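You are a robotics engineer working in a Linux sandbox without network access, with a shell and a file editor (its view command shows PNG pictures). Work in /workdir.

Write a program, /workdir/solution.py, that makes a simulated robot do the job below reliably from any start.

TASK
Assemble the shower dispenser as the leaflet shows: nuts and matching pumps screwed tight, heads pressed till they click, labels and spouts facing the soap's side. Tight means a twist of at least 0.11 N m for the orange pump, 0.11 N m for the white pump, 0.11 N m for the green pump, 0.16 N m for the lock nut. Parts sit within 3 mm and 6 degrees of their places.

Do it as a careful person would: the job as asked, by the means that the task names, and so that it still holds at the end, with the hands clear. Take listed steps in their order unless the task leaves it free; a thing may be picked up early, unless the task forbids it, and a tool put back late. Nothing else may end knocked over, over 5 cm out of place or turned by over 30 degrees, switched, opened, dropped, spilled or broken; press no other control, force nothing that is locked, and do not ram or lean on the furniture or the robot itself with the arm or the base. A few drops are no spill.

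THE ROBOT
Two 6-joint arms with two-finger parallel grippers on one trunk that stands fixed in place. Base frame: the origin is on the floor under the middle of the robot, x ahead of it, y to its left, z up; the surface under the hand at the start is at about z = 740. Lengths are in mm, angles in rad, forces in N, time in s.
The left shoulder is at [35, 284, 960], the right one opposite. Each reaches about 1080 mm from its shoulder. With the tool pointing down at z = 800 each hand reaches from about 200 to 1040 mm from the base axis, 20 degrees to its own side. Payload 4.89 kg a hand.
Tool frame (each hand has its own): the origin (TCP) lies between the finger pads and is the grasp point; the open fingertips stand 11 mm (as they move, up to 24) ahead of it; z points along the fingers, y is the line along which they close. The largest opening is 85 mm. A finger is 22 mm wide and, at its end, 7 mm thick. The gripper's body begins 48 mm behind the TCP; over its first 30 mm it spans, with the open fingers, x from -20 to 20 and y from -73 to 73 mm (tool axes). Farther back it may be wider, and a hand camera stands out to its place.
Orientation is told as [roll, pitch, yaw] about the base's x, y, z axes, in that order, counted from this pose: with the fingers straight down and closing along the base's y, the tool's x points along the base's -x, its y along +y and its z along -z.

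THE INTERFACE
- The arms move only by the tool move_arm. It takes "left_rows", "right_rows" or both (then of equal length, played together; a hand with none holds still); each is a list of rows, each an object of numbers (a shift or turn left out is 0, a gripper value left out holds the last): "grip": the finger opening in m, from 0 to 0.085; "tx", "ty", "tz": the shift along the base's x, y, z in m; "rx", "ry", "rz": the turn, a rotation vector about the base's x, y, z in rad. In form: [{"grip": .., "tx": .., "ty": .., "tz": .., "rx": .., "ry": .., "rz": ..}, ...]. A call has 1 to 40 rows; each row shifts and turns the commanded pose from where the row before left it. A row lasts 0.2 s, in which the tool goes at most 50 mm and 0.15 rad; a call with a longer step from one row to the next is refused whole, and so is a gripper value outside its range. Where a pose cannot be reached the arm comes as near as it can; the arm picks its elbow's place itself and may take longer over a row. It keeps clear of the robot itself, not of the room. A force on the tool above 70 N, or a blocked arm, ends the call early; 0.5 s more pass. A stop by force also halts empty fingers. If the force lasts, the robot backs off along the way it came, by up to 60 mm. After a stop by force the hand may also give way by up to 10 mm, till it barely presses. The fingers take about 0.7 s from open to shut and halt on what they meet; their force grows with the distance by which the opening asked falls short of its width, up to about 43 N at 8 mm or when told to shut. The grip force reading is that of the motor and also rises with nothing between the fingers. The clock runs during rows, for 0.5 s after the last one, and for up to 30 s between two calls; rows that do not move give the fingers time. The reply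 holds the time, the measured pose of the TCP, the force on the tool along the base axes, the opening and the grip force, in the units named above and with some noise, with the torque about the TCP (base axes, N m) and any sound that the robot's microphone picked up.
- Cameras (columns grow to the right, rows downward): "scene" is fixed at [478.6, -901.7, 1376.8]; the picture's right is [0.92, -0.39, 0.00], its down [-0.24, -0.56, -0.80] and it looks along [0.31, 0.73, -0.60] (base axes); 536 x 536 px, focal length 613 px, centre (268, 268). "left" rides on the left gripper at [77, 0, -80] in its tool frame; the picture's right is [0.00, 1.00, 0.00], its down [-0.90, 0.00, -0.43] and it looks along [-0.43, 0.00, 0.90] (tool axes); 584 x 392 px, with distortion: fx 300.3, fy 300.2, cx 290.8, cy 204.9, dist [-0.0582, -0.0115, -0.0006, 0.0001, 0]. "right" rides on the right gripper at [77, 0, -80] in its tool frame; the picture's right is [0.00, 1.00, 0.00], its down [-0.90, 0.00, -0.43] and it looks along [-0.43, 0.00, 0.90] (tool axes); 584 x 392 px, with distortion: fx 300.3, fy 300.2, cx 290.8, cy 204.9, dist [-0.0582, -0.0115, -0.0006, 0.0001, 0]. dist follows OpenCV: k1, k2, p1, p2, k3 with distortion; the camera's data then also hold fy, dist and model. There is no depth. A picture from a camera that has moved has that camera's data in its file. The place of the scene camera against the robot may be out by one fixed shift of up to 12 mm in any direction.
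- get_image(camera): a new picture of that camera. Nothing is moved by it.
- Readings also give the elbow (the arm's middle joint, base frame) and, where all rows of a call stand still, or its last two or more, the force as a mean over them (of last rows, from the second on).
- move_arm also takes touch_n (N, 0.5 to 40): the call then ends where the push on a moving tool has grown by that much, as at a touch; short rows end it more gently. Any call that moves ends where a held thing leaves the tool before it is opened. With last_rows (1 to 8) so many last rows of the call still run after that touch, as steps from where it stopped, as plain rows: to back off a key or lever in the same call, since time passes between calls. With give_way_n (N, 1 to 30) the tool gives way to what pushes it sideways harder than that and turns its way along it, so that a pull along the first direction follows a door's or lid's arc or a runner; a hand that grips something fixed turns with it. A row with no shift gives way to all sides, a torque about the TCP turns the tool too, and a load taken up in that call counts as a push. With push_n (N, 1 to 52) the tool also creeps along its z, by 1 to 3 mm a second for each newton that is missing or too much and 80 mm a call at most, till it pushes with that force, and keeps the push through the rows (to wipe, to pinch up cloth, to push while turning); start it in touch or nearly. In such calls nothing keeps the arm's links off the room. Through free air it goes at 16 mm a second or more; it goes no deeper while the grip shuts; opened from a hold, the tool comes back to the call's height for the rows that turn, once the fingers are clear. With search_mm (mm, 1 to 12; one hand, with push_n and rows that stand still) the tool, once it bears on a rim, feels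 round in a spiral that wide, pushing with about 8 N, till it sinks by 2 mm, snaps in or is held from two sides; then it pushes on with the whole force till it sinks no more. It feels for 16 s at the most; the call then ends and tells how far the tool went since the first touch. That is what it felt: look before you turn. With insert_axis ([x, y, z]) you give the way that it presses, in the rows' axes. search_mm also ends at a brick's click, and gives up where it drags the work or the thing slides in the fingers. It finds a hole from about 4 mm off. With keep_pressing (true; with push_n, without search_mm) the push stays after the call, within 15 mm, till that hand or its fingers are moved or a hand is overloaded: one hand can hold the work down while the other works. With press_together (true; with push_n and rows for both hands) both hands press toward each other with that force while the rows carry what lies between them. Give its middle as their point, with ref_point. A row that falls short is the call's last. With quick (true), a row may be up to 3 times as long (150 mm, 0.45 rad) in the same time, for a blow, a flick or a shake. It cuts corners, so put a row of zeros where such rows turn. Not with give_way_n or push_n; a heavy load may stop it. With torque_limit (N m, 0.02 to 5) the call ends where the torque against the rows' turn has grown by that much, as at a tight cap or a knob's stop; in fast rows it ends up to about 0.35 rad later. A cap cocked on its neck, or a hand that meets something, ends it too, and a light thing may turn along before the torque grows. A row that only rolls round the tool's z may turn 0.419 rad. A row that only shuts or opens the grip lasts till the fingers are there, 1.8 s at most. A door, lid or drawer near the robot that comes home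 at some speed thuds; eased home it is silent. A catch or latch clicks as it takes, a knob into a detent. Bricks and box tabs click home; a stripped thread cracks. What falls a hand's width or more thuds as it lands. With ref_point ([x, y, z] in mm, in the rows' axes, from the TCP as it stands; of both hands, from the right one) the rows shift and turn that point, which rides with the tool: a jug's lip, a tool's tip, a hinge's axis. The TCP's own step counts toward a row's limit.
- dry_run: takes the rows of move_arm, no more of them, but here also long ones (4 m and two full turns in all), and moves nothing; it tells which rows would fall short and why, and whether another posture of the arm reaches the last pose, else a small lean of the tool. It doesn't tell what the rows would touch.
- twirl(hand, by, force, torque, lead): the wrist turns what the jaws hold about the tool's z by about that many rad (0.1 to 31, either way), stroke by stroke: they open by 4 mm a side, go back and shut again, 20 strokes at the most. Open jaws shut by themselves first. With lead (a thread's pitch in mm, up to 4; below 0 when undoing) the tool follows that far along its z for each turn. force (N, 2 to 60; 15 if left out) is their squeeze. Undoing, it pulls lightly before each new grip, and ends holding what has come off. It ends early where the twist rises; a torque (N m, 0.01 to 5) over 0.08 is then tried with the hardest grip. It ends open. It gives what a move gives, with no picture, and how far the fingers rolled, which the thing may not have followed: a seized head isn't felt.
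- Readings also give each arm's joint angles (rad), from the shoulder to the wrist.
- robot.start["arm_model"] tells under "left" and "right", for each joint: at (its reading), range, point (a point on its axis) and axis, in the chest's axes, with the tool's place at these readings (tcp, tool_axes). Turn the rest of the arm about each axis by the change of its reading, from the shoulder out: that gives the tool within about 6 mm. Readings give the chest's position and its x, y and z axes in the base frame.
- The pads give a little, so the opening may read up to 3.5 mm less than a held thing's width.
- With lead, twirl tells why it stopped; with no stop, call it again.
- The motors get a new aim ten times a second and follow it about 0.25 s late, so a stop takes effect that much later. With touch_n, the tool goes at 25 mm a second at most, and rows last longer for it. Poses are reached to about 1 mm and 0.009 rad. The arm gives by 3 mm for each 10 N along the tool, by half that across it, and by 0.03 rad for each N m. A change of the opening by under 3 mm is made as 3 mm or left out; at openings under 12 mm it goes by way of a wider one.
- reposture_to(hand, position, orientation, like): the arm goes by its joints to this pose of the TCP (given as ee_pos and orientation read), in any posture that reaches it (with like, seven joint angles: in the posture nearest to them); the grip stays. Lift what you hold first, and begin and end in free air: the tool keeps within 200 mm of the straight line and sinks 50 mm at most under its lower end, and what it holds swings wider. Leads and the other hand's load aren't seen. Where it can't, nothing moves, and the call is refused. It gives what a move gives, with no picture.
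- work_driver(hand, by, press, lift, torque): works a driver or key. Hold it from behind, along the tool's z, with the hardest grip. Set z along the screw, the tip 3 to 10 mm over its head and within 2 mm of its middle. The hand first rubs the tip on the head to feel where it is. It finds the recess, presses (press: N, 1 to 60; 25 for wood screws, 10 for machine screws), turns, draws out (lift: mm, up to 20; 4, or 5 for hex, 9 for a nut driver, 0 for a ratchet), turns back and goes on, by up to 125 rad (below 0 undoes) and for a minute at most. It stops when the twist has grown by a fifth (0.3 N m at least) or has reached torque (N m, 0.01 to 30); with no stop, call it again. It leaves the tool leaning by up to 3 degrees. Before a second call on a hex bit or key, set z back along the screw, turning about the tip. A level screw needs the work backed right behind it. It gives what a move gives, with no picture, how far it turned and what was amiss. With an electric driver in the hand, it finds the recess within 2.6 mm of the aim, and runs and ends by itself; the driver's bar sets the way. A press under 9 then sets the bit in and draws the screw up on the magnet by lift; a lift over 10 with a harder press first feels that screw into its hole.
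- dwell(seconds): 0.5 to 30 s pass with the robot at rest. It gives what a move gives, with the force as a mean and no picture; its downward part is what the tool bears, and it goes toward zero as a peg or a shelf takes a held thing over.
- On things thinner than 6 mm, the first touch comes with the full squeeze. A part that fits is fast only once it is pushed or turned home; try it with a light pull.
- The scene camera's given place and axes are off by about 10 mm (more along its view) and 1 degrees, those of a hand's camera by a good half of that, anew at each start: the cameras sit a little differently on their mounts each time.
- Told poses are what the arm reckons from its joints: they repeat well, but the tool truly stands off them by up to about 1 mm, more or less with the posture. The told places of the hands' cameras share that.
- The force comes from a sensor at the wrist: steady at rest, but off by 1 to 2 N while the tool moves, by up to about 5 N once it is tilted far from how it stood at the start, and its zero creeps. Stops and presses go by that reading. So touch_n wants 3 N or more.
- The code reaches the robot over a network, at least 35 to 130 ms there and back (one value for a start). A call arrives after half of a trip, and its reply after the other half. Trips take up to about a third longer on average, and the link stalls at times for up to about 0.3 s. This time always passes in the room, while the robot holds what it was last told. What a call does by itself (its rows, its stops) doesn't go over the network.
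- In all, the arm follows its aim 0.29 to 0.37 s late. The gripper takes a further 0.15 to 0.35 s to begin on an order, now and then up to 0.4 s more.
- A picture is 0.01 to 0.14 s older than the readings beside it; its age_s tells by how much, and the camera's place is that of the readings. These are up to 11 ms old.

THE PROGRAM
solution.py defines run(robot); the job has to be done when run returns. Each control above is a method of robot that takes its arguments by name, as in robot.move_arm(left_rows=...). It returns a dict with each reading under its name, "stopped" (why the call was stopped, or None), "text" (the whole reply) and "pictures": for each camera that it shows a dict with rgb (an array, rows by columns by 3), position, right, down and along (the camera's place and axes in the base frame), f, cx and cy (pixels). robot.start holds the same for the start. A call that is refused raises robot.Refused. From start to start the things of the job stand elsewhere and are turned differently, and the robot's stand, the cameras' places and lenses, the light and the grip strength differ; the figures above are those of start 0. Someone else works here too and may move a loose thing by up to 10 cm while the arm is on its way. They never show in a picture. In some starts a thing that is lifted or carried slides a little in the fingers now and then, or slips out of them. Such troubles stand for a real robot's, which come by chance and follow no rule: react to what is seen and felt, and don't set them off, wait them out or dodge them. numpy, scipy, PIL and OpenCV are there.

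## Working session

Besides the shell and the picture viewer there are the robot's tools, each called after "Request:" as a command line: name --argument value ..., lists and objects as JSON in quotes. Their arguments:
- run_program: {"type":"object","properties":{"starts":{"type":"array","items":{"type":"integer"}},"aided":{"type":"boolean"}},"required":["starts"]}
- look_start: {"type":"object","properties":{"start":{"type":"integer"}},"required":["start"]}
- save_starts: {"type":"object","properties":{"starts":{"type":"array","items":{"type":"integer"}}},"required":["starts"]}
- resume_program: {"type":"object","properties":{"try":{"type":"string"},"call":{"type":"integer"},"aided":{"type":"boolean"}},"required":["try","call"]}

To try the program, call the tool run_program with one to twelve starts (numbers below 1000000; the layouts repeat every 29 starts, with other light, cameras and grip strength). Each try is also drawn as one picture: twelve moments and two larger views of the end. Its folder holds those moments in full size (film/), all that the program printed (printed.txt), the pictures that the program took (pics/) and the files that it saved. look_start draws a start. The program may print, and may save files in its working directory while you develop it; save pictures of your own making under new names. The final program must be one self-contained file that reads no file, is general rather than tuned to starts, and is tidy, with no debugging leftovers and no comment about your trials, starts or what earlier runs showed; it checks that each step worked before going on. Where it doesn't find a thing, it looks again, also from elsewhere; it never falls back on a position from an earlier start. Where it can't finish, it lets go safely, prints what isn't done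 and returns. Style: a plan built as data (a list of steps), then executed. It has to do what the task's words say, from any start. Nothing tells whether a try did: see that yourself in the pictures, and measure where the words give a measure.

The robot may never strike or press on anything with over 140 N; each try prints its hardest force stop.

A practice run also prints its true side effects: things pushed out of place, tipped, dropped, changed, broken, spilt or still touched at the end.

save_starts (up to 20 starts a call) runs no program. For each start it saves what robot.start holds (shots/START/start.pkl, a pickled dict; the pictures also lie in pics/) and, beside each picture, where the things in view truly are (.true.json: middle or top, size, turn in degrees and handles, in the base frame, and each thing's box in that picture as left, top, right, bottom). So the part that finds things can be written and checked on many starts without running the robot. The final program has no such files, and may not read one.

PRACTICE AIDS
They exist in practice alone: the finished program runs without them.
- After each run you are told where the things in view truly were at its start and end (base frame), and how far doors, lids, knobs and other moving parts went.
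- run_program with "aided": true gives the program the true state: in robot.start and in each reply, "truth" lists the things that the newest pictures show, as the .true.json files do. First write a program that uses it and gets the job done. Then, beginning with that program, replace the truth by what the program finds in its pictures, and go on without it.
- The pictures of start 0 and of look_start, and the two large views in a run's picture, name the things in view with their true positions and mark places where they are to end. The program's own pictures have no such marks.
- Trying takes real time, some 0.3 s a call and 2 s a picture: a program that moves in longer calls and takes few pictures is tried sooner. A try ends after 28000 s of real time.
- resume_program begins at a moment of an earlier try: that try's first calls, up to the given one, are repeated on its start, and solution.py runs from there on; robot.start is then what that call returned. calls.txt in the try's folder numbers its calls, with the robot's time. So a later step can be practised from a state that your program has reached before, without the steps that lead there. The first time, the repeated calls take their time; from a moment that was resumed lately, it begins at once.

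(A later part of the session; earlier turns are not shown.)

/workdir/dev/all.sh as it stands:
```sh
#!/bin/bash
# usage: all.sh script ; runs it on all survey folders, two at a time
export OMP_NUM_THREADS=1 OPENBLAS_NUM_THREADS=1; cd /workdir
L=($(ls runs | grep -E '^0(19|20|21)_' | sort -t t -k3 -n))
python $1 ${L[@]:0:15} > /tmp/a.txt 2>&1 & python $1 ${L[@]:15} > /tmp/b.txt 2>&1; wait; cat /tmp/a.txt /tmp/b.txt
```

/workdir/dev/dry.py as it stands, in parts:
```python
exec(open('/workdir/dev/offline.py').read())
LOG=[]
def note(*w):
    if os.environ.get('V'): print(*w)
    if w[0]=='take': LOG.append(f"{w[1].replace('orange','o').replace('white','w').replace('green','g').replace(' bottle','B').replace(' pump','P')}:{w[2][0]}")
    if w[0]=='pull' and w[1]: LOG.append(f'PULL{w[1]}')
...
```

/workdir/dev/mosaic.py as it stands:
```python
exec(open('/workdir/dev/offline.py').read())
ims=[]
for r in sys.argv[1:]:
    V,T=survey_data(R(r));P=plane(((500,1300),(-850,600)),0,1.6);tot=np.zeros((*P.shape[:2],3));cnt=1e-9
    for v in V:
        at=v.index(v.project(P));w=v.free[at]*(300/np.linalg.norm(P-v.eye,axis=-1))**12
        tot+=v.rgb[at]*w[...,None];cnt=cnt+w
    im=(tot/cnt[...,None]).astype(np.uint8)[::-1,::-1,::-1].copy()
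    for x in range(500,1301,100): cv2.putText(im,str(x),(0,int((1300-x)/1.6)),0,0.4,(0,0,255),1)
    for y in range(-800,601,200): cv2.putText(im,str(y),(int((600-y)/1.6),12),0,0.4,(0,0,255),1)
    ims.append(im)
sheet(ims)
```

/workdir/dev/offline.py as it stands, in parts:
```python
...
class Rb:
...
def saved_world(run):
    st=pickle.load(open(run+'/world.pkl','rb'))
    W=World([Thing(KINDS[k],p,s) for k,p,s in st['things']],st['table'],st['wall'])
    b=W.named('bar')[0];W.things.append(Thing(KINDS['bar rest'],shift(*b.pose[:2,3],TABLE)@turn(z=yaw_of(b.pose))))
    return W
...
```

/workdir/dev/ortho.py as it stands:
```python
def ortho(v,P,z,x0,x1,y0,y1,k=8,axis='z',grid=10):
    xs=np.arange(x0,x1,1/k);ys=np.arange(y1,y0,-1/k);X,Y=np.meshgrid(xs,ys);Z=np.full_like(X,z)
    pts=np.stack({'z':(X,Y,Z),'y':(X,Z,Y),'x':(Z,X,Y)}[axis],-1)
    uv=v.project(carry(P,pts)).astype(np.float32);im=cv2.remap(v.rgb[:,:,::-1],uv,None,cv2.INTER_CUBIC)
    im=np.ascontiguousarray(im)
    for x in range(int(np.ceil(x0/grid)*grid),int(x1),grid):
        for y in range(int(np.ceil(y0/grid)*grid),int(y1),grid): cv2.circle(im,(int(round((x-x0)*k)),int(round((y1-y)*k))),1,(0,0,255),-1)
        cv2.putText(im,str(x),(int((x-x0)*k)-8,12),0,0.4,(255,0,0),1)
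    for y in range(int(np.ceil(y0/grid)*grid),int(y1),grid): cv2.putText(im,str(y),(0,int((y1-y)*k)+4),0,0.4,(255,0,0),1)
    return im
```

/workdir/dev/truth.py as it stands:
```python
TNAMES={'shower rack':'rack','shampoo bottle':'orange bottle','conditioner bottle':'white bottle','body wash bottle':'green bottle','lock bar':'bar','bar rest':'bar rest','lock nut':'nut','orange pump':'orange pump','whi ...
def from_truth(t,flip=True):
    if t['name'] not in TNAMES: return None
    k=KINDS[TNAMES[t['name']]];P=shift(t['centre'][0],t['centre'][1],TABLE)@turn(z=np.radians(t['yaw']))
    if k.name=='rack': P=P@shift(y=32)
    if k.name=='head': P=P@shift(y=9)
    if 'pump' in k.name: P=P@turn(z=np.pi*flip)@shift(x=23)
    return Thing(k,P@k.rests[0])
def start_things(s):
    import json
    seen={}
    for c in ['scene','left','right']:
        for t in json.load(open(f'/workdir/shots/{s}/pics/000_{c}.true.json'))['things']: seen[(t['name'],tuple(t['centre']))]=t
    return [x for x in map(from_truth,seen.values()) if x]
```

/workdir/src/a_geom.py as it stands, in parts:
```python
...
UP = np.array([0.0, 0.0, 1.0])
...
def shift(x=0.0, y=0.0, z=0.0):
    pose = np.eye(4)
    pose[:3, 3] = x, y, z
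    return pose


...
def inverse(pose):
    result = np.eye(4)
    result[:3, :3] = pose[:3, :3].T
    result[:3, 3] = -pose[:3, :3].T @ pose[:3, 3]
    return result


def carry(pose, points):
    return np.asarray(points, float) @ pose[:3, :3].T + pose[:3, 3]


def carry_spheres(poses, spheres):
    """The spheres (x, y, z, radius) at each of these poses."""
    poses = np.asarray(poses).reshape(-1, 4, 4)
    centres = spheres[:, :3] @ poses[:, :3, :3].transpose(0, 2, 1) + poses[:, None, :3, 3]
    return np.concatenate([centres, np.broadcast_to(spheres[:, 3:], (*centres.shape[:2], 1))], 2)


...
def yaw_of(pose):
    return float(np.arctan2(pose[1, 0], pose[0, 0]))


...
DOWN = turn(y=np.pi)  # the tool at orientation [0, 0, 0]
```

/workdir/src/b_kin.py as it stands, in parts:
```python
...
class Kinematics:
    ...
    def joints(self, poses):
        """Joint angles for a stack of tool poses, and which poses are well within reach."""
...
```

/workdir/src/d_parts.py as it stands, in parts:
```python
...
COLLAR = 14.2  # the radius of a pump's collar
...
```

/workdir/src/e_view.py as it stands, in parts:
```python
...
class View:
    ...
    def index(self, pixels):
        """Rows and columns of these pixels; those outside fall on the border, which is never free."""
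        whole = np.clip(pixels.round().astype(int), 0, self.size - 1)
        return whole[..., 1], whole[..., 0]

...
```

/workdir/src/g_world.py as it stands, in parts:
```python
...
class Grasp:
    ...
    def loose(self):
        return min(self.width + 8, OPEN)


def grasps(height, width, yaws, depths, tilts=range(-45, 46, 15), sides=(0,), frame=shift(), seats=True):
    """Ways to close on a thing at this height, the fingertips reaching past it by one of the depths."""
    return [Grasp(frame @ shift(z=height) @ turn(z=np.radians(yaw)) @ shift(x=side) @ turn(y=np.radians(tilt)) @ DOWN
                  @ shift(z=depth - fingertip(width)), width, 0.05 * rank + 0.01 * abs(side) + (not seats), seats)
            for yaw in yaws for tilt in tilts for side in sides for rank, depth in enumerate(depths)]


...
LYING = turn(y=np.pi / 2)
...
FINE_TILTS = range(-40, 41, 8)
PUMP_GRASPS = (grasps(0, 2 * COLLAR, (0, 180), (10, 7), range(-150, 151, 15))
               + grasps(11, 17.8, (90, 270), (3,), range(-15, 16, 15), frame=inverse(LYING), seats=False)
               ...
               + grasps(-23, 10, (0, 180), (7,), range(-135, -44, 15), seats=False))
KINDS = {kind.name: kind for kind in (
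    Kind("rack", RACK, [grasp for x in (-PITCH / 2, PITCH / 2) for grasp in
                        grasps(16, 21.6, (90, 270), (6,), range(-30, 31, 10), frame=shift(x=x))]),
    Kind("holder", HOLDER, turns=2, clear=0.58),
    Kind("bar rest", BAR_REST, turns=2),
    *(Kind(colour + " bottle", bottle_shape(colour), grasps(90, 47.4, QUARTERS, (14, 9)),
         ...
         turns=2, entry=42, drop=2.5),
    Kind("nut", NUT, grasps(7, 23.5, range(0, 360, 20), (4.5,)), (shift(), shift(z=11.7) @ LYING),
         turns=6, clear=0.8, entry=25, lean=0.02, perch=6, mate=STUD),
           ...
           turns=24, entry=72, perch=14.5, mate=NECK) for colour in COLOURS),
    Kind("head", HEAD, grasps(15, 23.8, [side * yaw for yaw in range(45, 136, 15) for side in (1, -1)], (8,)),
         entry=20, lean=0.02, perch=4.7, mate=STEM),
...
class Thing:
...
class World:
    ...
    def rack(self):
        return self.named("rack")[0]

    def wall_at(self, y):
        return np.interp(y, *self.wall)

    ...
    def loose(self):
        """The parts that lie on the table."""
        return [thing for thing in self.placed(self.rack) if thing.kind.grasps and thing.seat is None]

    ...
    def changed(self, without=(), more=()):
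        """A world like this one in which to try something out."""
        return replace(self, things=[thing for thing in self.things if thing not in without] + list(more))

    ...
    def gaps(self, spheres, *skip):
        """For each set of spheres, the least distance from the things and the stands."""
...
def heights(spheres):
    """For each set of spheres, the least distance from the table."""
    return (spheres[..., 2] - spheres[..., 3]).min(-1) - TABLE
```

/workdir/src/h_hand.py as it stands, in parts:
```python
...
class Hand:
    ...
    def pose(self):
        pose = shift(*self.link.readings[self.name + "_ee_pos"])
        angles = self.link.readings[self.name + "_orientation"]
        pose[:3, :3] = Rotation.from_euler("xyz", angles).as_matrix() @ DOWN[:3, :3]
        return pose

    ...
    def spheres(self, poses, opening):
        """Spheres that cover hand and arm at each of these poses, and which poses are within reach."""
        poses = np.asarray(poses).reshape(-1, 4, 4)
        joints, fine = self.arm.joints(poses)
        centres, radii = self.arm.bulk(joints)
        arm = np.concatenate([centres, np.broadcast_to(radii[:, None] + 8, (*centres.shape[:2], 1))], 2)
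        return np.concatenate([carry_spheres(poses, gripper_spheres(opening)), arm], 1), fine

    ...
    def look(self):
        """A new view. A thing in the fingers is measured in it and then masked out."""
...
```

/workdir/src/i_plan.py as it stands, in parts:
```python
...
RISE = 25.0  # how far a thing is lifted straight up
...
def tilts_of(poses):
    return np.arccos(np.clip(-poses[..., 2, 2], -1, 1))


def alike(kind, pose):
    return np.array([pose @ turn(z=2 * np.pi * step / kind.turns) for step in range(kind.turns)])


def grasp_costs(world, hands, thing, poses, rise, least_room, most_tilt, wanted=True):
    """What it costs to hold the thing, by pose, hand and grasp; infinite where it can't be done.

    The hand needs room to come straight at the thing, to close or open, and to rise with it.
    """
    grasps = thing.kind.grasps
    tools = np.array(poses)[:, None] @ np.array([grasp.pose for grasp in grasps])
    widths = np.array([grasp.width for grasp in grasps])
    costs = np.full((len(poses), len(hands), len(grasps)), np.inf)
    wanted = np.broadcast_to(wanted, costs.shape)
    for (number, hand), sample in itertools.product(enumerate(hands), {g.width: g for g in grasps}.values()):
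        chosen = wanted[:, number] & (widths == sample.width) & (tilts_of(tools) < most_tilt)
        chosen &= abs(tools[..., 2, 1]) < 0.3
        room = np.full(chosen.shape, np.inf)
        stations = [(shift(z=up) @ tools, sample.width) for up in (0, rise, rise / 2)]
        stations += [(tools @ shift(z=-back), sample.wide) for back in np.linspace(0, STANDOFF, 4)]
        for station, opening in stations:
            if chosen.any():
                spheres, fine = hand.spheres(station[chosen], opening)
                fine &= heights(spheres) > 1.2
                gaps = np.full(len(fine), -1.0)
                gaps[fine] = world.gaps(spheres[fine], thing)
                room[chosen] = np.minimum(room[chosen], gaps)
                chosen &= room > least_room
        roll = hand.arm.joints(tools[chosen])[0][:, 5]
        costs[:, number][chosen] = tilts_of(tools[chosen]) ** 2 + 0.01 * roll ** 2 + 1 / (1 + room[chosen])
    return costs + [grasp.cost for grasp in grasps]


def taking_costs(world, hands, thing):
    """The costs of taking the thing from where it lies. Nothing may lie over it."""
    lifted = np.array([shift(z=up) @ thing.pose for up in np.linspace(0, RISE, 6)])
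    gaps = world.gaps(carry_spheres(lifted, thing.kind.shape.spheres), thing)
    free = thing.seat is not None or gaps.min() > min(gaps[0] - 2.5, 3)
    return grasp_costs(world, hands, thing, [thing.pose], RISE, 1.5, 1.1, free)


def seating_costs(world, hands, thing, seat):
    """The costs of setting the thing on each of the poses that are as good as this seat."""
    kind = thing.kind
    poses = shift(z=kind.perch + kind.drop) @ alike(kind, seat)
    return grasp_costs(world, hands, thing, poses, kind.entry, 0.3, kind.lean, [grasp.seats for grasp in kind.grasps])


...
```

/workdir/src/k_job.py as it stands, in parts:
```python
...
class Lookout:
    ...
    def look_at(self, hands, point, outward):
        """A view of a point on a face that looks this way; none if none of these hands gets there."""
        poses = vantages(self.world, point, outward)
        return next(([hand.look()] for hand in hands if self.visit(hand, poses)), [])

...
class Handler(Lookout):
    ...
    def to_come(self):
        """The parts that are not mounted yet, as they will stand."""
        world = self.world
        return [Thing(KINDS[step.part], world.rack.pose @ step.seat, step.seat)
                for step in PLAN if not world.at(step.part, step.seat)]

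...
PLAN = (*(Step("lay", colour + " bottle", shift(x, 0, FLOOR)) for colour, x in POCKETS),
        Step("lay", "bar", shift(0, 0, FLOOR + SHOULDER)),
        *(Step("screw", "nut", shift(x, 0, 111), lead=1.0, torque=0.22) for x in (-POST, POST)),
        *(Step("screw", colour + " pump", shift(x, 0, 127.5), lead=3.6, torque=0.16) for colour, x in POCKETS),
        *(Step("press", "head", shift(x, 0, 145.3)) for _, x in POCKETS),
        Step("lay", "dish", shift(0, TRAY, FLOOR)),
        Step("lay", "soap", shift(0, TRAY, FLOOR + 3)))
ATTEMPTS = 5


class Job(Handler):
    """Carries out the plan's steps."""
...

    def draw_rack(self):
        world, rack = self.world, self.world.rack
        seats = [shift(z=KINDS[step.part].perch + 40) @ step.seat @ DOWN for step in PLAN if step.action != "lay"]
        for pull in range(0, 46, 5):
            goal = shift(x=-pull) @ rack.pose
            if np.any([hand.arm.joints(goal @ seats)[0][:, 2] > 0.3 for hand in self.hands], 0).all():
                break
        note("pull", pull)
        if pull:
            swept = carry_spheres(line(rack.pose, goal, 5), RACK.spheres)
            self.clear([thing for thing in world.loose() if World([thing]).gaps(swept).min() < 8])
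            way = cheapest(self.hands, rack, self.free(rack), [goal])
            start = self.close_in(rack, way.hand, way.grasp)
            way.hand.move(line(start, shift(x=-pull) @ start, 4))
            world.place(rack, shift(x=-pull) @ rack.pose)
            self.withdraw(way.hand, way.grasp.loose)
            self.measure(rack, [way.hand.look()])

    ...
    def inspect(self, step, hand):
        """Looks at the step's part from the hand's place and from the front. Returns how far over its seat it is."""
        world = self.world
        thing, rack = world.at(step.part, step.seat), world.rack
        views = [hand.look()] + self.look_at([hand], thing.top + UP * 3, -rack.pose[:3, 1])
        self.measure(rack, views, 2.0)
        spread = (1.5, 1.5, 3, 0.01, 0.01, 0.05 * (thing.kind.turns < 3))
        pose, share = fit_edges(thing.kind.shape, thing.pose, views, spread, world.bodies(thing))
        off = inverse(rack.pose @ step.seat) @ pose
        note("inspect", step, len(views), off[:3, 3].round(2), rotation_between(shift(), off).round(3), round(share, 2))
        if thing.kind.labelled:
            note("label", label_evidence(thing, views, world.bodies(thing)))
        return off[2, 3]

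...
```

```bash
cd /workdir; export OMP_NUM_THREADS=1 OPENBLAS_NUM_THREADS=1; cat > dev/x1.py <<'EOF'
exec(open('/workdir/dev/offline.py').read())
for n in map(int,sys.argv[1:]):
    run_=glob.glob(f'/workdir/runs/0[12]*_start{87+n}')[0];job=Job(Rb(n));W=job.world=saved_world(run_)
    print(n,'rack',W.rack.pose[:2,3].round(),round(np.degrees(yaw_of(W.rack.pose))),'wall',W.wall_at(W.rack.pose[1,3]))
    for t in W.loose():
        last=max(i for i,s in enumerate(PLAN) if s.part==t.kind.name)
        bare=W.changed(without=W.loose(),more=[t]);built=bare.changed(more=job.to_come()[:last])
        c=[int(np.isfinite(taking_costs(w,job.hands,t)).sum()) for w in (W,bare,built)]
        if min(c)==0:
            lifted = np.array([shift(z=up) @ t.pose for up in np.linspace(0, RISE, 6)])
            print('  ',t.kind.name,t.pose[:3,3].round(),carry(inverse(W.rack.pose),t.middle).round(),c,'wall',W.wall_at(t.pose[1,3]),bare.gaps(carry_spheres(lifted,t.kind.shape.spheres),t).round(1))
EOF
python dev/x1.py 7 10 12 15 16 17 22 24 25 27
```

```text
7 rack [ 902. -113.] -91 wall 1070.0
   soap [1001.  -77.  740.] [-37.  99.  11.] [0, 0, 0] wall 1070.0 [25. 25. 25. 25. 25. 25.]
10 rack [796. -16.] -90 wall 990.0
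   nut [ 944. -102.  740.] [ 87. 148.   7.] [0, 0, 0] wall 987.5 [25. 25. 25. 25. 25. 25.]
12 rack [ 801. -103.] -92 wall 957.5
   orange pump [ 861. -167.  755.] [44. 75. 15.] [0, 0, 0] wall 957.5 [9. 9. 9. 9. 9. 9.]
15 rack [ 795. -164.] -90 wall 1007.5
   orange pump [ 868. -294.  755.] [129.  95.  15.] [0, 0, 0] wall 985.0 [11.2 11.2 11.2 11.2 11.2 11.2]
16 rack [809. -66.] -87 wall 1000.0
   nut [ 949. -207.  740.] [148. 132.   7.] [0, 0, 0] wall 987.5 [25. 25. 25. 25. 25. 25.]
17 rack [754.  49.] 91 wall 992.5
22 rack [795.  35.] -90 wall 1005.0
   nut [913. -30. 740.] [ 64. 118.   7.] [0, 0, 0] wall 985.0 [25. 25. 25. 25. 25. 25.]
24 rack [795.  35.] -90 wall 1005.0
   nut [897.  -2. 740.] [ 38. 102.   7.] [0, 0, 0] wall 1005.0 [25. 25. 25. 25. 25. 25.]
25 rack [808. -92.] -86 wall 1000.0
   soap [ 937. -155.  740.] [ 72. 125.  11.] [14, 14, 0] wall 997.1167296086905 [25. 25. 25. 25. 25. 25.]
   nut [952.  36. 740.] [-117.  153.    7.] [0, 0, 0] wall 1000.0 [25. 25. 25. 25. 25. 25.]
27 rack [796. -14.] -90 wall 985.0
   nut [ 921. -106.  740.] [ 92. 125.   7.] [0, 0, 0] wall 987.5 [25. 25. 25. 25. 25. 25.]
```

```bash
cd /workdir; export OMP_NUM_THREADS=1 OPENBLAS_NUM_THREADS=1; cat > dev/x2.py <<'EOF'
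exec(open('/workdir/dev/offline.py').read())
n=int(sys.argv[1]);run_=glob.glob(f'/workdir/runs/0[12]*_start{87+n}')[0];job=Job(Rb(n));W=job.world=saved_world(run_)
t=min(W.loose(),key=lambda t:np.linalg.norm(t.pose[:2,3]-[float(x) for x in sys.argv[2:4]]));print(t.kind.name,t.pose)
tools=np.array([t.pose@g.pose for g in t.kind.grasps]);out=[]
for h in job.hands:
    for g,T in zip(t.kind.grasps,tools):
        if tilts_of(T)>1.1 or abs(T[2,1])>0.3: continue
        st=[(shift(z=u)@T,g.width) for u in (0,25,12)]+[(T@shift(z=-b),g.wide) for b in np.linspace(0,65,4)]
        best=(99,);ok=True;hh=99
        for P,o in st:
            s,f=h.spheres(P,o);ok&=bool(f[0]);hh=min(hh,heights(s)[0]);gg=W.gaps(s[0][:,None],t);i=gg.argmin()
            best=min(best,(gg[i],i,s[0][i].round()),key=lambda b:b[0])
        out.append((round(best[0],1),h.name,ok,round(hh,1),round(float(tilts_of(T)),2),round(yaw_of(T@DOWN),1),g.width,best[1:],h.arm.joints(T)[0][0].round(2)))
out.sort(key=lambda o:-o[0])
for o in out[:4]: print(o)
print()
for o in [o for o in out if o[2]][:6]: print(o)
EOF
python dev/x2.py 27 921 -106; python dev/x2.py 12 861 -167;  python dev/x2.py 7 1001 -77
```

```text
nut [[   1.      0.01    0.    921.13]
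 [  -0.01    1.      0.   -105.95]
 [   0.      0.      1.    740.  ]
 [   0.      0.      0.      1.  ]]
(np.float64(21.3), 'left', False, np.float64(2.5), 0.0, -0.7, 23.5, (np.int64(67), array([857., -51., 859.,  30.])), array([-0.42,  1.52,  0.  ,  0.  , -0.  ,  0.29]))
(np.float64(21.3), 'right', False, np.float64(2.5), 0.0, -0.7, 23.5, (np.int64(67), array([857., -51., 859.,  30.])), array([ 0.2 ,  1.37,  0.29,  0.  , -0.  ,  0.91]))
(np.float64(20.0), 'left', False, np.float64(2.5), 0.0, 0.7, 23.5, (np.int64(28), array([890., -68., 831.,  23.])), array([-0.42,  1.52,  0.  ,  0.  ,  0.  , -1.1 ]))
(np.float64(20.0), 'right', False, np.float64(2.5), 0.0, 0.7, 23.5, (np.int64(28), array([890., -68., 831.,  23.])), array([ 0.2 ,  1.37,  0.29,  0.  ,  0.  , -0.48]))

(np.float64(19.4), 'right', True, np.float64(0.9), 0.26, 1.0, 23.5, (np.int64(28), array([867., -99., 828.,  23.])), array([ 0.14,  1.17,  0.77,  0.17,  0.2 , -0.88]))
(np.float64(19.4), 'right', True, np.float64(0.9), 0.26, -2.1, 23.5, (np.int64(59), array([867., -99., 828.,  23.])), array([0.14, 1.17, 0.77, 0.17, 0.2 , 2.27]))
(np.float64(15.8), 'right', True, np.float64(0.9), 0.26, 2.4, 23.5, (np.int64(61), array([928., -54., 853.,  25.])), array([ 0.26,  1.24,  0.63,  0.15, -0.22, -2.18]))
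(np.float64(13.3), 'right', True, np.float64(0.9), 0.26, -2.5, 23.5, (np.int64(67), array([962., -72., 877.,  30.])), array([0.17, 1.14, 0.85, 0.23, 0.13, 2.63]))
(np.float64(13.1), 'right', True, np.float64(-0.6), 0.52, 1.4, 23.5, (np.int64(28), array([ 865., -138.,  819.,   23.])), array([ 0.06,  1.17,  0.83,  0.14,  0.51, -1.29]))
(np.float64(13.1), 'right', True, np.float64(-0.6), 0.52, -1.8, 23.5, (np.int64(59), array([ 865., -138.,  819.,   23.])), array([0.06, 1.17, 0.83, 0.14, 0.51, 1.85]))
orange pump [[  -0.      0.79   -0.61  860.72]
 [  -0.     -0.61   -0.79 -167.44]
 [  -1.      0.      0.    755.11]
 [   0.      0.      0.      1.  ]]
(np.float64(7.0), 'left', False, np.float64(6.5), 0.26, 0.9, 10, (np.int64(27), array([ 860., -125.,  793.,   17.])), array([-0.41,  1.51,  0.  , -0.07, -0.26, -1.32]))
(np.float64(7.0), 'right', False, np.float64(6.5), 0.26, 0.9, 10, (np.int64(27), array([ 860., -125.,  793.,   17.])), array([ 0.22,  1.37,  0.26, -0.2 , -0.17, -0.68]))
(np.float64(1.3), 'left', False, np.float64(21.4), 0.26, -0.7, 17.8, (np.int64(58), array([ 852., -198.,  809.,   17.])), array([-0.51,  1.48,  0.  , -0.26,  0.04,  0.14]))
(np.float64(1.3), 'left', False, np.float64(21.4), 0.26, 2.5, 17.8, (np.int64(27), array([ 852., -198.,  809.,   17.])), array([-0.51,  1.48,  0.  , -0.26,  0.04, -3.  ]))

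(np.float64(1.3), 'right', True, np.float64(21.4), 0.26, -0.7, 17.8, (np.int64(58), array([ 852., -198.,  809.,   17.])), array([ 0.09,  1.17,  0.63, -0.2 ,  0.17,  0.73]))
(np.float64(1.3), 'right', True, np.float64(21.4), 0.26, 2.5, 17.8, (np.int64(27), array([ 852., -198.,  809.,   17.])), array([ 0.09,  1.17,  0.63, -0.2 ,  0.17, -2.41]))
(np.float64(1.1), 'right', True, np.float64(8.1), 0.0, -2.2, 10, (np.int64(58), array([ 854., -133.,  794.,   17.])), array([ 0.16,  1.11,  0.81, -0.  , -0.  ,  2.39]))
(np.float64(-3.7), 'right', True, np.float64(8.1), 0.0, 0.9, 10, (np.int64(67), array([ 823., -216.,  865.,   30.])), array([ 0.16,  1.11,  0.81, -0.  , -0.  , -0.75]))
(np.float64(-4.8), 'right', True, np.float64(6.5), 0.26, -2.2, 10, (np.int64(58), array([ 848., -141.,  793.,   17.])), array([0.11, 1.  , 1.11, 0.18, 0.19, 2.35]))
(np.float64(-7.1), 'right', True, np.float64(23.1), 0.0, -0.7, 17.8, (np.int64(58), array([ 843., -191.,  810.,   17.])), array([ 0.15,  1.04,  0.92, -0.  , -0.  ,  0.8 ]))
soap [[   0.79   -0.62    0.   1001.4 ]
 [   0.62    0.79    0.    -77.39]
 [   0.      0.      1.    740.  ]
 [   0.      0.      0.      1.  ]]
(np.float64(20.5), 'right', False, np.float64(11.0), 0.0, 0.7, 39.2, (np.int64(27), array([976., -45., 799.,  17.])), array([ 0.22,  1.51,  0.  ,  0.  ,  0.  , -0.45]))
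(np.float64(13.2), 'left', False, np.float64(11.0), 0.0, 0.7, 39.2, (np.int64(96), array([870., -28., 908.,  53.])), array([-0.36,  1.51,  0.  ,  0.  ,  0.  , -1.03]))
(np.float64(10.5), 'left', False, np.float64(11.0), 0.0, -0.9, 60.8, (np.int64(58), array([ 965., -114.,  801.,   17.])), array([-0.36,  1.52,  0.  ,  0.  , -0.  ,  0.54]))
(np.float64(10.5), 'right', False, np.float64(11.0), 0.0, -0.9, 60.8, (np.int64(58), array([ 965., -114.,  801.,   17.])), array([ 0.21,  1.51,  0.  ,  0.  , -0.  ,  1.11]))

(np.float64(-3.3), 'right', True, np.float64(7.9), 0.52, 0.7, 39.2, (np.int64(27), array([950., -66., 812.,  17.])), array([ 0.15,  1.31,  0.61,  0.47,  0.25, -0.46]))
(np.float64(-3.3), 'right', True, np.float64(7.9), 0.52, -2.5, 39.2, (np.int64(58), array([950., -66., 812.,  17.])), array([0.15, 1.31, 0.61, 0.47, 0.25, 2.68]))
(np.float64(-15.4), 'right', True, np.float64(6.6), 0.79, -2.5, 39.2, (np.int64(58), array([940., -74., 802.,  17.])), array([0.12, 1.28, 0.84, 0.71, 0.38, 2.73]))
(np.float64(-17.3), 'right', True, np.float64(3.2), 0.79, 0.7, 39.2, (np.int64(67), array([ 893., -163.,  773.,   30.])), array([ 0.12,  1.28,  0.84,  0.71,  0.38, -0.41]))
```

```bash
cd /workdir; export OMP_NUM_THREADS=1 OPENBLAS_NUM_THREADS=1; cat > dev/x3.py <<'EOF'
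exec(open('/workdir/dev/offline.py').read())
n=int(sys.argv[1]);run_=glob.glob(f'/workdir/runs/0[12]*_start{87+n}')[0];job=Job(Rb(n));W=job.world=saved_world(run_)
k=int(sys.argv[2]);W.rack.pose=shift(x=-float(sys.argv[3]))@W.rack.pose;C=job.to_come();t=C[k];W=W.changed(without=W.loose(),more=C[:k]);t.pose=shift(z=t.kind.perch+t.kind.drop)@t.pose;print(t.kind.name,t.pose[:3,3])
out=[]
for h,P0 in itertools.product(job.hands,alike(t.kind,t.pose)):
    for g in t.kind.grasps:
        T=P0@g.pose
        if tilts_of(T)>t.kind.lean or abs(T[2,1])>0.3: continue
        st=[(shift(z=u)@T,g.width) for u in (0,t.kind.entry,t.kind.entry/2)]+[(T@shift(z=-b),g.wide) for b in np.linspace(0,65,4)]
        best=(99,);ok=[];hh=99
        for P,o in st:
            s,f=h.spheres(P,o);ok+=[int(f[0])];hh=min(hh,heights(s)[0]);gg=W.gaps(s[0][:,None],t);i=gg.argmin()
            best=min(best,(gg[i],int(i),s[0][i].round()),key=lambda b:b[0])
        out.append((round(float(best[0]),1),h.name,ok,round(float(tilts_of(T)),2),round(yaw_of(T@DOWN),1),g.width,best[1:],h.arm.joints(T)[0][0].round(2)))
out.sort(key=lambda o:-o[0])
for o in out[:8]: print(o)
print()
for o in [o for o in out if all(o[2])][:6]: print(o)
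EOF
python dev/x3.py 17 12 0;python dev/x3.py 17 12 30; python dev/x3.py 17 13 0
```

```text
dish [819.84  49.97 747.5 ]
(3.6, 'left', [0, 0, 0, 0, 0, 0, 0], 0.28, -3.1, 74.2, (18, array([835.,  10., 759.,   4.])), array([-0.27,  1.38,  0.22, -0.27, -0.08,  2.87]))
(3.6, 'left', [0, 0, 0, 0, 0, 0, 0], 0.28, -3.1, 74.2, (18, array([835.,  10., 759.,   4.])), array([-0.27,  1.38,  0.22, -0.27, -0.08,  2.87]))
(2.8, 'left', [0, 0, 0, 0, 0, 0, 0], 0.42, -3.1, 74.2, (18, array([827.,   9., 758.,   4.])), array([-0.26,  1.49,  0.  , -0.4 , -0.11,  2.89]))
(2.8, 'left', [0, 0, 0, 0, 0, 0, 0], 0.42, -3.1, 74.2, (18, array([835.,  10., 758.,   4.])), array([-0.26,  1.49,  0.  , -0.4 , -0.11,  2.89]))
(2.8, 'left', [0, 0, 0, 0, 0, 0, 0], 0.42, -3.1, 74.2, (18, array([819.,   9., 758.,   4.])), array([-0.26,  1.48,  0.  , -0.4 , -0.11,  2.88]))
(2.8, 'left', [0, 0, 0, 0, 0, 0, 0], 0.42, -3.1, 74.2, (18, array([827.,   9., 758.,   4.])), array([-0.26,  1.49,  0.  , -0.4 , -0.11,  2.89]))
(2.8, 'left', [0, 0, 0, 0, 0, 0, 0], 0.42, -3.1, 74.2, (18, array([835.,  10., 758.,   4.])), array([-0.26,  1.49,  0.  , -0.4 , -0.11,  2.89]))
(2.8, 'left', [0, 0, 0, 0, 0, 0, 0], 0.42, -3.1, 74.2, (18, array([819.,   9., 758.,   4.])), array([-0.26,  1.48,  0.  , -0.4 , -0.11,  2.88]))

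(-8.0, 'left', [1, 1, 1, 1, 1, 1, 1], 0.14, -3.1, 74.2, (65, array([802.,  50., 906.,  27.])), array([-0.28,  1.19,  0.63, -0.13, -0.04,  2.85]))
(-8.0, 'left', [1, 1, 1, 1, 1, 1, 1], 0.14, -3.1, 74.2, (65, array([802.,  50., 906.,  27.])), array([-0.28,  1.19,  0.63, -0.13, -0.04,  2.85]))
(-8.3, 'left', [1, 1, 1, 1, 1, 1, 1], 0.14, -3.1, 74.2, (65, array([802.,  50., 905.,  27.])), array([-0.28,  1.19,  0.63, -0.13, -0.04,  2.85]))
(-8.3, 'left', [1, 1, 1, 1, 1, 1, 1], 0.14, -3.1, 74.2, (65, array([802.,  50., 905.,  27.])), array([-0.28,  1.19,  0.63, -0.13, -0.04,  2.85]))
(-16.0, 'left', [1, 1, 1, 1, 1, 1, 1], 0.14, -3.1, 74.2, (65, array([794.,  50., 906.,  27.])), array([-0.28,  1.16,  0.68, -0.13, -0.04,  2.85]))
(-16.0, 'left', [1, 1, 1, 1, 1, 1, 1], 0.14, -3.1, 74.2, (65, array([794.,  50., 906.,  27.])), array([-0.28,  1.16,  0.68, -0.13, -0.04,  2.85]))
dish [789.84  49.97 747.5 ]
(3.6, 'left', [1, 1, 1, 1, 1, 1, 1], 0.28, -3.1, 74.2, (18, array([805.,  10., 759.,   4.])), array([-0.28,  1.21,  0.57, -0.27, -0.08,  2.86]))
(3.6, 'left', [1, 1, 1, 1, 1, 1, 1], 0.28, -3.1, 74.2, (18, array([805.,  10., 759.,   4.])), array([-0.28,  1.21,  0.57, -0.27, -0.08,  2.86]))
(3.6, 'right', [0, 0, 0, 0, 0, 0, 0], 0.28, -3.1, 74.2, (18, array([805.,  10., 759.,   4.])), array([ 0.38,  1.49,  0.  , -0.26,  0.1 , -2.79]))
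(3.6, 'right', [0, 0, 0, 0, 0, 0, 0], 0.28, -3.1, 74.2, (18, array([805.,  10., 759.,   4.])), array([ 0.38,  1.49,  0.  , -0.26,  0.1 , -2.79]))
(2.8, 'left', [0, 0, 0, 0, 0, 0, 0], 0.42, -3.1, 74.2, (18, array([797.,   9., 758.,   4.])), array([-0.27,  1.38,  0.22, -0.4 , -0.11,  2.88]))
(2.8, 'left', [0, 0, 0, 0, 0, 0, 0], 0.42, -3.1, 74.2, (18, array([805.,  10., 758.,   4.])), array([-0.27,  1.48,  0.  , -0.4 , -0.11,  2.88]))
(2.8, 'left', [1, 1, 1, 1, 0, 0, 0], 0.42, -3.1, 74.2, (18, array([789.,   9., 758.,   4.])), array([-0.27,  1.32,  0.35, -0.4 , -0.12,  2.88]))
(2.8, 'left', [0, 0, 0, 0, 0, 0, 0], 0.42, -3.1, 74.2, (18, array([797.,   9., 758.,   4.])), array([-0.27,  1.38,  0.22, -0.4 , -0.11,  2.88]))

(3.6, 'left', [1, 1, 1, 1, 1, 1, 1], 0.28, -3.1, 74.2, (18, array([805.,  10., 759.,   4.])), array([-0.28,  1.21,  0.57, -0.27, -0.08,  2.86]))
(3.6, 'left', [1, 1, 1, 1, 1, 1, 1], 0.28, -3.1, 74.2, (18, array([805.,  10., 759.,   4.])), array([-0.28,  1.21,  0.57, -0.27, -0.08,  2.86]))
(2.2, 'left', [1, 1, 1, 1, 1, 1, 1], 0.28, -3.1, 74.2, (18, array([804.,  10., 758.,   4.])), array([-0.28,  1.21,  0.57, -0.27, -0.08,  2.86]))
(2.2, 'left', [1, 1, 1, 1, 1, 1, 1], 0.28, -3.1, 74.2, (18, array([804.,  10., 758.,   4.])), array([-0.28,  1.21,  0.57, -0.27, -0.08,  2.86]))
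(1.1, 'left', [1, 1, 1, 1, 1, 1, 1], 0.28, -3.1, 74.2, (65, array([781.,  50., 896.,  27.])), array([-0.28,  1.18,  0.63, -0.27, -0.08,  2.86]))
(1.1, 'left', [1, 1, 1, 1, 1, 1, 1], 0.28, -3.1, 74.2, (65, array([781.,  50., 896.,  27.])), array([-0.28,  1.18,  0.63, -0.27, -0.08,  2.86]))
soap [819.84  49.97 754.  ]
(1.3, 'left', [1, 1, 1, 1, 0, 0, 0], 0.28, -3.1, 60.8, (18, array([826.,  16., 767.,   4.])), array([-0.27,  1.32,  0.32, -0.27, -0.08,  2.86]))
(1.3, 'left', [0, 0, 0, 0, 0, 0, 0], 0.28, -3.1, 60.8, (18, array([832.,  16., 767.,   4.])), array([-0.27,  1.36,  0.22, -0.27, -0.08,  2.87]))
(1.3, 'left', [1, 1, 1, 1, 0, 0, 0], 0.28, -3.1, 60.8, (18, array([826.,  16., 767.,   4.])), array([-0.27,  1.32,  0.32, -0.27, -0.08,  2.86]))
(1.3, 'left', [0, 0, 0, 0, 0, 0, 0], 0.28, -3.1, 60.8, (18, array([832.,  16., 767.,   4.])), array([-0.27,  1.36,  0.22, -0.27, -0.08,  2.87]))
(0.4, 'left', [0, 0, 0, 0, 0, 0, 0], 0.42, -3.1, 60.8, (18, array([826.,  16., 766.,   4.])), array([-0.26,  1.47,  0.  , -0.4 , -0.11,  2.89]))
(0.4, 'left', [0, 0, 0, 0, 0, 0, 0], 0.42, -3.1, 60.8, (18, array([832.,  16., 766.,   4.])), array([-0.26,  1.47,  0.  , -0.4 , -0.11,  2.89]))
(0.4, 'left', [0, 0, 0, 0, 0, 0, 0], 0.42, -3.1, 60.8, (18, array([820.,  16., 766.,   4.])), array([-0.26,  1.47,  0.  , -0.4 , -0.11,  2.89]))
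(0.4, 'left', [0, 0, 0, 0, 0, 0, 0], 0.42, -3.1, 60.8, (18, array([826.,  16., 766.,   4.])), array([-0.26,  1.47,  0.  , -0.4 , -0.11,  2.89]))

(-9.5, 'left', [1, 1, 1, 1, 1, 1, 1], 0.14, -3.1, 60.8, (65, array([801.,  50., 908.,  27.])), array([-0.28,  1.17,  0.63, -0.13, -0.04,  2.85]))
(-9.5, 'left', [1, 1, 1, 1, 1, 1, 1], 0.14, -3.1, 60.8, (65, array([801.,  50., 908.,  27.])), array([-0.28,  1.17,  0.63, -0.13, -0.04,  2.85]))
(-15.4, 'left', [1, 1, 1, 1, 1, 1, 1], 0.14, -3.1, 60.8, (65, array([795.,  50., 908.,  27.])), array([-0.28,  1.15,  0.67, -0.13, -0.04,  2.85]))
(-15.4, 'left', [1, 1, 1, 1, 1, 1, 1], 0.14, -3.1, 60.8, (65, array([795.,  50., 908.,  27.])), array([-0.28,  1.15,  0.67, -0.13, -0.04,  2.85]))
(-20.5, 'left', [1, 1, 1, 1, 1, 1, 1], 0.0, 0.0, 60.8, (68, array([756.,  49., 896.,  20.])), array([-0.3 ,  1.04,  0.92,  0.  ,  0.  , -0.31]))
(-20.5, 'left', [1, 1, 1, 1, 1, 1, 1], 0.0, 0.0, 60.8, (68, array([756.,  49., 896.,  20.])), array([-0.3 ,  1.04,  0.92,  0.  ,  0.  , -0.31]))
```

```bash
cd /workdir; cat > dev/ed.py <<'EOF'
def sub(f,a,b):
    f='/workdir/src/'+f;s=open(f).read(); assert s.count(a)==1,(f,a,s.count(a)); open(f,'w').write(s.replace(a,b))
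def cut(f,a,z,b):
    """replace from marker a up to (not including) marker z"""
    f='/workdir/src/'+f;s=open(f).read(); assert s.count(a)==1,(f,a,s.count(a)); i=s.index(a);j=s.index(z,i+1) if z else len(s); open(f,'w').write(s[:i]+b+s[j:])
EOF
python - <<'EOF'
exec(open('/workdir/dev/ed.py').read())
sub('g_world.py','range(0, 360, 20), (4.5,))','range(0, 360, 20), (4.5, 3, 1.5), range(-30, 31, 15))')
cut('g_world.py','PUMP_GRASPS = (','KINDS = {','''ACROSS = [side * tilt for tilt in range(45, 136, 15) for side in (1, -1)]
PUMP_GRASPS = (grasps(0, 2 * COLLAR, (0, 180), (10, 7), range(-150, 151, 15))
               + grasps(0, 2 * COLLAR, (-15, 15, 165, 195), (6,), ACROSS, seats=False)
               + grasps(11, 17.8, (90, 270), (3,), range(-16, 17, 8), frame=inverse(LYING), seats=False)
               + grasps(-23, 10, (0, 180), (7,), ACROSS, seats=False))
''')
sub('g_world.py','[side * yaw for yaw in range(45, 136, 15) for side in (1, -1)]','ACROSS')
sub('i_plan.py','RISE, 1.5, 1.1, free)','RISE, 0.3, 1.1, free)')
sub('i_plan.py','1 / (1 + room[chosen])','2 / (0.5 + room[chosen])')
cut('k_job.py','    def draw_rack(self):','        note("pull"','''    def buildable(self, pose):
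        """Whether a hand gets to every seat with the rack at this pose."""
        world = self.world
        built = world.changed(without=[world.rack, *world.loose()], more=[Thing(world.rack.kind, pose)])
        for step in PLAN:
            part = Thing(KINDS[step.part], pose @ step.seat)
            if not np.isfinite(seating_costs(built, self.hands, part, part.pose)).any():
                return False
            built.things.append(part)
        return True

    def draw_rack(self):
        world, rack = self.world, self.world.rack
        pull = next((pull for pull in range(0, MOST_PULL, 7) if self.buildable(shift(x=5 - pull) @ rack.pose)), MOST_PULL)
        goal = shift(x=-pull) @ rack.pose
''')
sub('k_job.py','ATTEMPTS = 5\n','ATTEMPTS = 5\nMOST_PULL = 42  # how far the rack may be drawn toward the robot\n')
sub('k_job.py','''        views = [hand.look()] + self.look_at([hand], thing.top + UP * 3, -rack.pose[:3, 1])
''','''        front = carry(rack.pose @ step.seat, (0, thing.kind.shape.low[1] - 3, thing.kind.shape.high[2]))
        views = [hand.look()] + self.look_at([hand], front, -rack.pose[:3, 1])
''')
EOF
time dev/all.sh dev/dry.py
```

```text
0 21s | oB:r wB:r gB:r bar:r nut:r nut:r oP:r wP:r wP:r gP:r head:l head:l head:r head:r head:r dish:l soap:r
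1 18s | oB:r wB:r gB:r bar:r nut:l nut:r oP:r wP:r gP:r head:l head:r head:l head:r dish:l soap:r soap:l
2 20s | oB:r wB:r gB:r bar:r nut:l nut:r oP:r wP:r gP:r gP:r head:l head:l head:r head:l head:r dish:l soap:l soap:l
3 21s | oB:r wB:r gB:r bar:l nut:l nut:r oP:l wP:r wP:r gP:r gP:r head:l head:l head:l dish:l soap:l
4 19s | oB:r wB:r gB:r bar:r nut:r wP:r nut:r oP:r wP:l gP:r gP:r head:l head:r head:l head:r dish:l soap:l
5 20s | oB:r wB:r gB:l bar:r nut:r nut:l nut:r oP:r wP:r gP:r head:l head:l head:l head:r dish:l soap:l
6 18s | oB:l wB:r gB:r bar:r nut:l nut:r oP:r oP:r wP:r wP:r gP:r head:l head:l head:l dish:l soap:l soap:l
7 5s PULL42 head:l nut:r soap:r | oB:r wB:r gB:r bar:r FAILED there is no room for the hand
8 14s | oB:r wB:r gB:r bar:r nut:r nut:r oP:r wP:r wP:r gP:r head:l head:r head:l head:r dish:r soap:l
9 15s | oB:r wB:r gB:r bar:r nut:l nut:r oP:r wP:r wP:r gP:r head:l head:l head:l head:r dish:l soap:l
10 17s | oB:r wB:r gB:r bar:r nut:l nut:r nut:r oP:l wP:r gP:r head:l head:r head:l head:r head:r dish:l soap:l
11 21s | oB:r wB:r gB:r bar:r nut:r nut:r oP:r wP:r wP:l gP:r gP:l head:l head:l head:r head:r head:r dish:l soap:l
12 18s | oB:r wB:r gB:r bar:r nut:r nut:r oP:r oP:l wP:r gP:r head:l head:l head:r head:l head:r dish:l soap:l
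13 24s | oB:r wB:r gB:r bar:r nut:l nut:r oP:r oP:l wP:r wP:l gP:r gP:l head:l head:l head:r head:l head:r dish:r dish:r soap:l
14 18s | oB:r wB:r gB:r bar:r nut:r nut:r oP:r wP:r wP:r gP:r head:r head:l head:r head:l head:r dish:l soap:l
15 19s | oB:l wB:r gB:r bar:r nut:l nut:r oP:r oP:r wP:r gP:r head:r head:l head:r head:l head:r dish:l soap:r
16 17s | oB:l wB:r gB:r bar:r nut:r nut:r nut:r oP:r wP:r gP:r head:l head:l head:r head:l head:r dish:l soap:l
17 7s PULL28 FAILED there is no place to set the bar down
18 15s | oB:r wB:r gB:r bar:r nut:r nut:r oP:r oP:l wP:r gP:l head:l head:r head:r dish:l soap:r
19 15s | oB:r wB:r gB:r bar:r nut:r nut:r oP:r wP:r gP:r head:r head:r head:l head:r dish:l soap:l
20 19s | oB:r wB:r gB:r bar:r nut:r nut:r oP:r oP:l wP:r gP:r head:l head:l head:r head:r head:r dish:l soap:l
21 21s | oB:r wB:r gB:r bar:r nut:l nut:r oP:r oP:r wP:r wP:r gP:l head:l head:l head:r head:l dish:l soap:l
22 18s | oB:l wB:r gB:r bar:r nut:l nut:r nut:r oP:l oP:r wP:r wP:r gP:r head:l head:l head:l dish:l soap:l
23 21s nut:r | oB:r wB:r gB:r bar:r nut:r nut:r oP:r oP:l wP:r wP:l gP:r gP:l head:l head:l head:r head:l head:r dish:l soap:r
24 18s | oB:r wB:r gB:r bar:r nut:r nut:l nut:r nut:r oP:r wP:r gP:l gP:r head:l head:l head:l head:l dish:l soap:l
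25 19s soap:r | oB:r wB:r gB:r bar:r nut:l nut:l nut:r oP:r wP:r gP:r gP:r head:l head:l head:r head:l head:r dish:l soap:l
26 17s | oB:l wB:r gB:r bar:r nut:l nut:r oP:r wP:l gP:r gP:r head:l head:l head:l head:r dish:l soap:l soap:r
27 20s | oB:r wB:r gB:l bar:r nut:l nut:r nut:r oP:r oP:l wP:r wP:r gP:r head:l head:r head:l head:r dish:l soap:l
28 16s | oB:r wB:r gB:r bar:r nut:r nut:r oP:r wP:r gP:r head:l head:r head:l head:r dish:l soap:r soap:r
real	4m28.909s
user	7m51.163s
sys	0m2.783s
```

```bash
cd /workdir; export OMP_NUM_THREADS=1 OPENBLAS_NUM_THREADS=1; python dev/mosaic.py 019_start94 020_start104; python dev/x3.py 7 4 42; python dev/x3.py 7 5 42 | head -3;  python dev/x3.py 7 9 42 | head -3; python dev/x3.py 7 10 42 | head -3; python dev/x3.py 7 11 42 | head -3
```

```text
nut [862.47  13.43 857.  ]
(8.9, 'left', [1, 0, 1, 1, 1, 0, 0], 0.0, -1.6, 23.5, (37, array([847.,  12., 865.,   4.])), array([-0.32,  1.21,  0.31,  0.  , -0.  ,  1.27]))
(8.9, 'left', [1, 0, 1, 1, 1, 0, 0], 0.0, -1.6, 23.5, (37, array([847.,  12., 866.,   4.])), array([-0.32,  1.21,  0.31,  0.  , -0.  ,  1.27]))
(8.9, 'left', [1, 0, 1, 1, 1, 0, 0], 0.0, -1.2, 23.5, (6, array([878.,  16., 865.,   4.])), array([-0.32,  1.21,  0.31,  0.  , -0.  ,  0.92]))
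(8.9, 'left', [1, 0, 1, 1, 1, 0, 0], 0.0, -1.2, 23.5, (6, array([878.,  16., 866.,   4.])), array([-0.32,  1.21,  0.31,  0.  , -0.  ,  0.92]))
(8.9, 'left', [1, 0, 1, 1, 1, 0, 0], 0.0, -0.9, 23.5, (37, array([852.,   2., 865.,   4.])), array([-0.32,  1.21,  0.31,  0.  , -0.  ,  0.58]))
(8.9, 'left', [1, 0, 1, 1, 1, 0, 0], 0.0, -0.9, 23.5, (37, array([852.,   2., 866.,   4.])), array([-0.32,  1.21,  0.31,  0.  , -0.  ,  0.58]))
(8.9, 'left', [1, 0, 1, 1, 1, 0, 0], 0.0, -0.5, 23.5, (37, array([856.,  -1., 865.,   4.])), array([-0.32,  1.21,  0.31,  0.  , -0.  ,  0.23]))
(8.9, 'left', [1, 0, 1, 1, 1, 0, 0], 0.0, -0.5, 23.5, (37, array([856.,  -1., 866.,   4.])), array([-0.32,  1.21,  0.31,  0.  , -0.  ,  0.23]))

nut [ 856.8  -238.51  857.  ]
(8.9, 'left', [0, 0, 0, 0, 0, 0, 0], 0.0, -1.6, 23.5, (12, array([ 872., -237.,  865.,    4.])), array([-0.56,  1.39,  0.  ,  0.  , -0.  ,  1.03]))
(8.9, 'left', [0, 0, 0, 0, 0, 0, 0], 0.0, -1.6, 23.5, (12, array([ 872., -237.,  866.,    4.])), array([-0.56,  1.39,  0.  ,  0.  , -0.  ,  1.03]))
head [861.26 -40.56 890.  ]
(10.3, 'left', [0, 0, 0, 0, 0, 0, 0], 0.0, -0.8, 23.8, (37, array([852., -53., 901.,   4.])), array([-0.38,  1.33,  0.  ,  0.  , -0.  ,  0.43]))
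(10.3, 'left', [0, 0, 0, 0, 0, 0, 0], 0.0, -2.4, 23.8, (37, array([849., -31., 901.,   4.])), array([-0.38,  1.33,  0.  , -0.  , -0.  ,  2.  ]))
head [ 859.63 -112.54  890.  ]
(10.3, 'left', [0, 0, 0, 0, 0, 0, 0], 0.0, -0.8, 23.8, (37, array([ 850., -125.,  901.,    4.])), array([-0.45,  1.34,  0.  ,  0.  , -0.  ,  0.36]))
(10.3, 'left', [0, 0, 0, 0, 0, 0, 0], 0.0, -2.4, 23.8, (37, array([ 847., -103.,  901.,    4.])), array([-0.45,  1.34,  0.  , -0.  , -0.  ,  1.93]))
head [ 858.01 -184.52  890.  ]
(10.3, 'left', [0, 0, 0, 0, 0, 0, 0], 0.0, -0.8, 23.8, (12, array([ 868., -172.,  901.,    4.])), array([-0.51,  1.35,  0.  ,  0.  , -0.  ,  0.29]))
(10.3, 'left', [0, 0, 0, 0, 0, 0, 0], 0.0, -2.4, 23.8, (12, array([ 870., -194.,  901.,    4.])), array([-0.51,  1.35,  0.  , -0.  , -0.  ,  1.86]))
```

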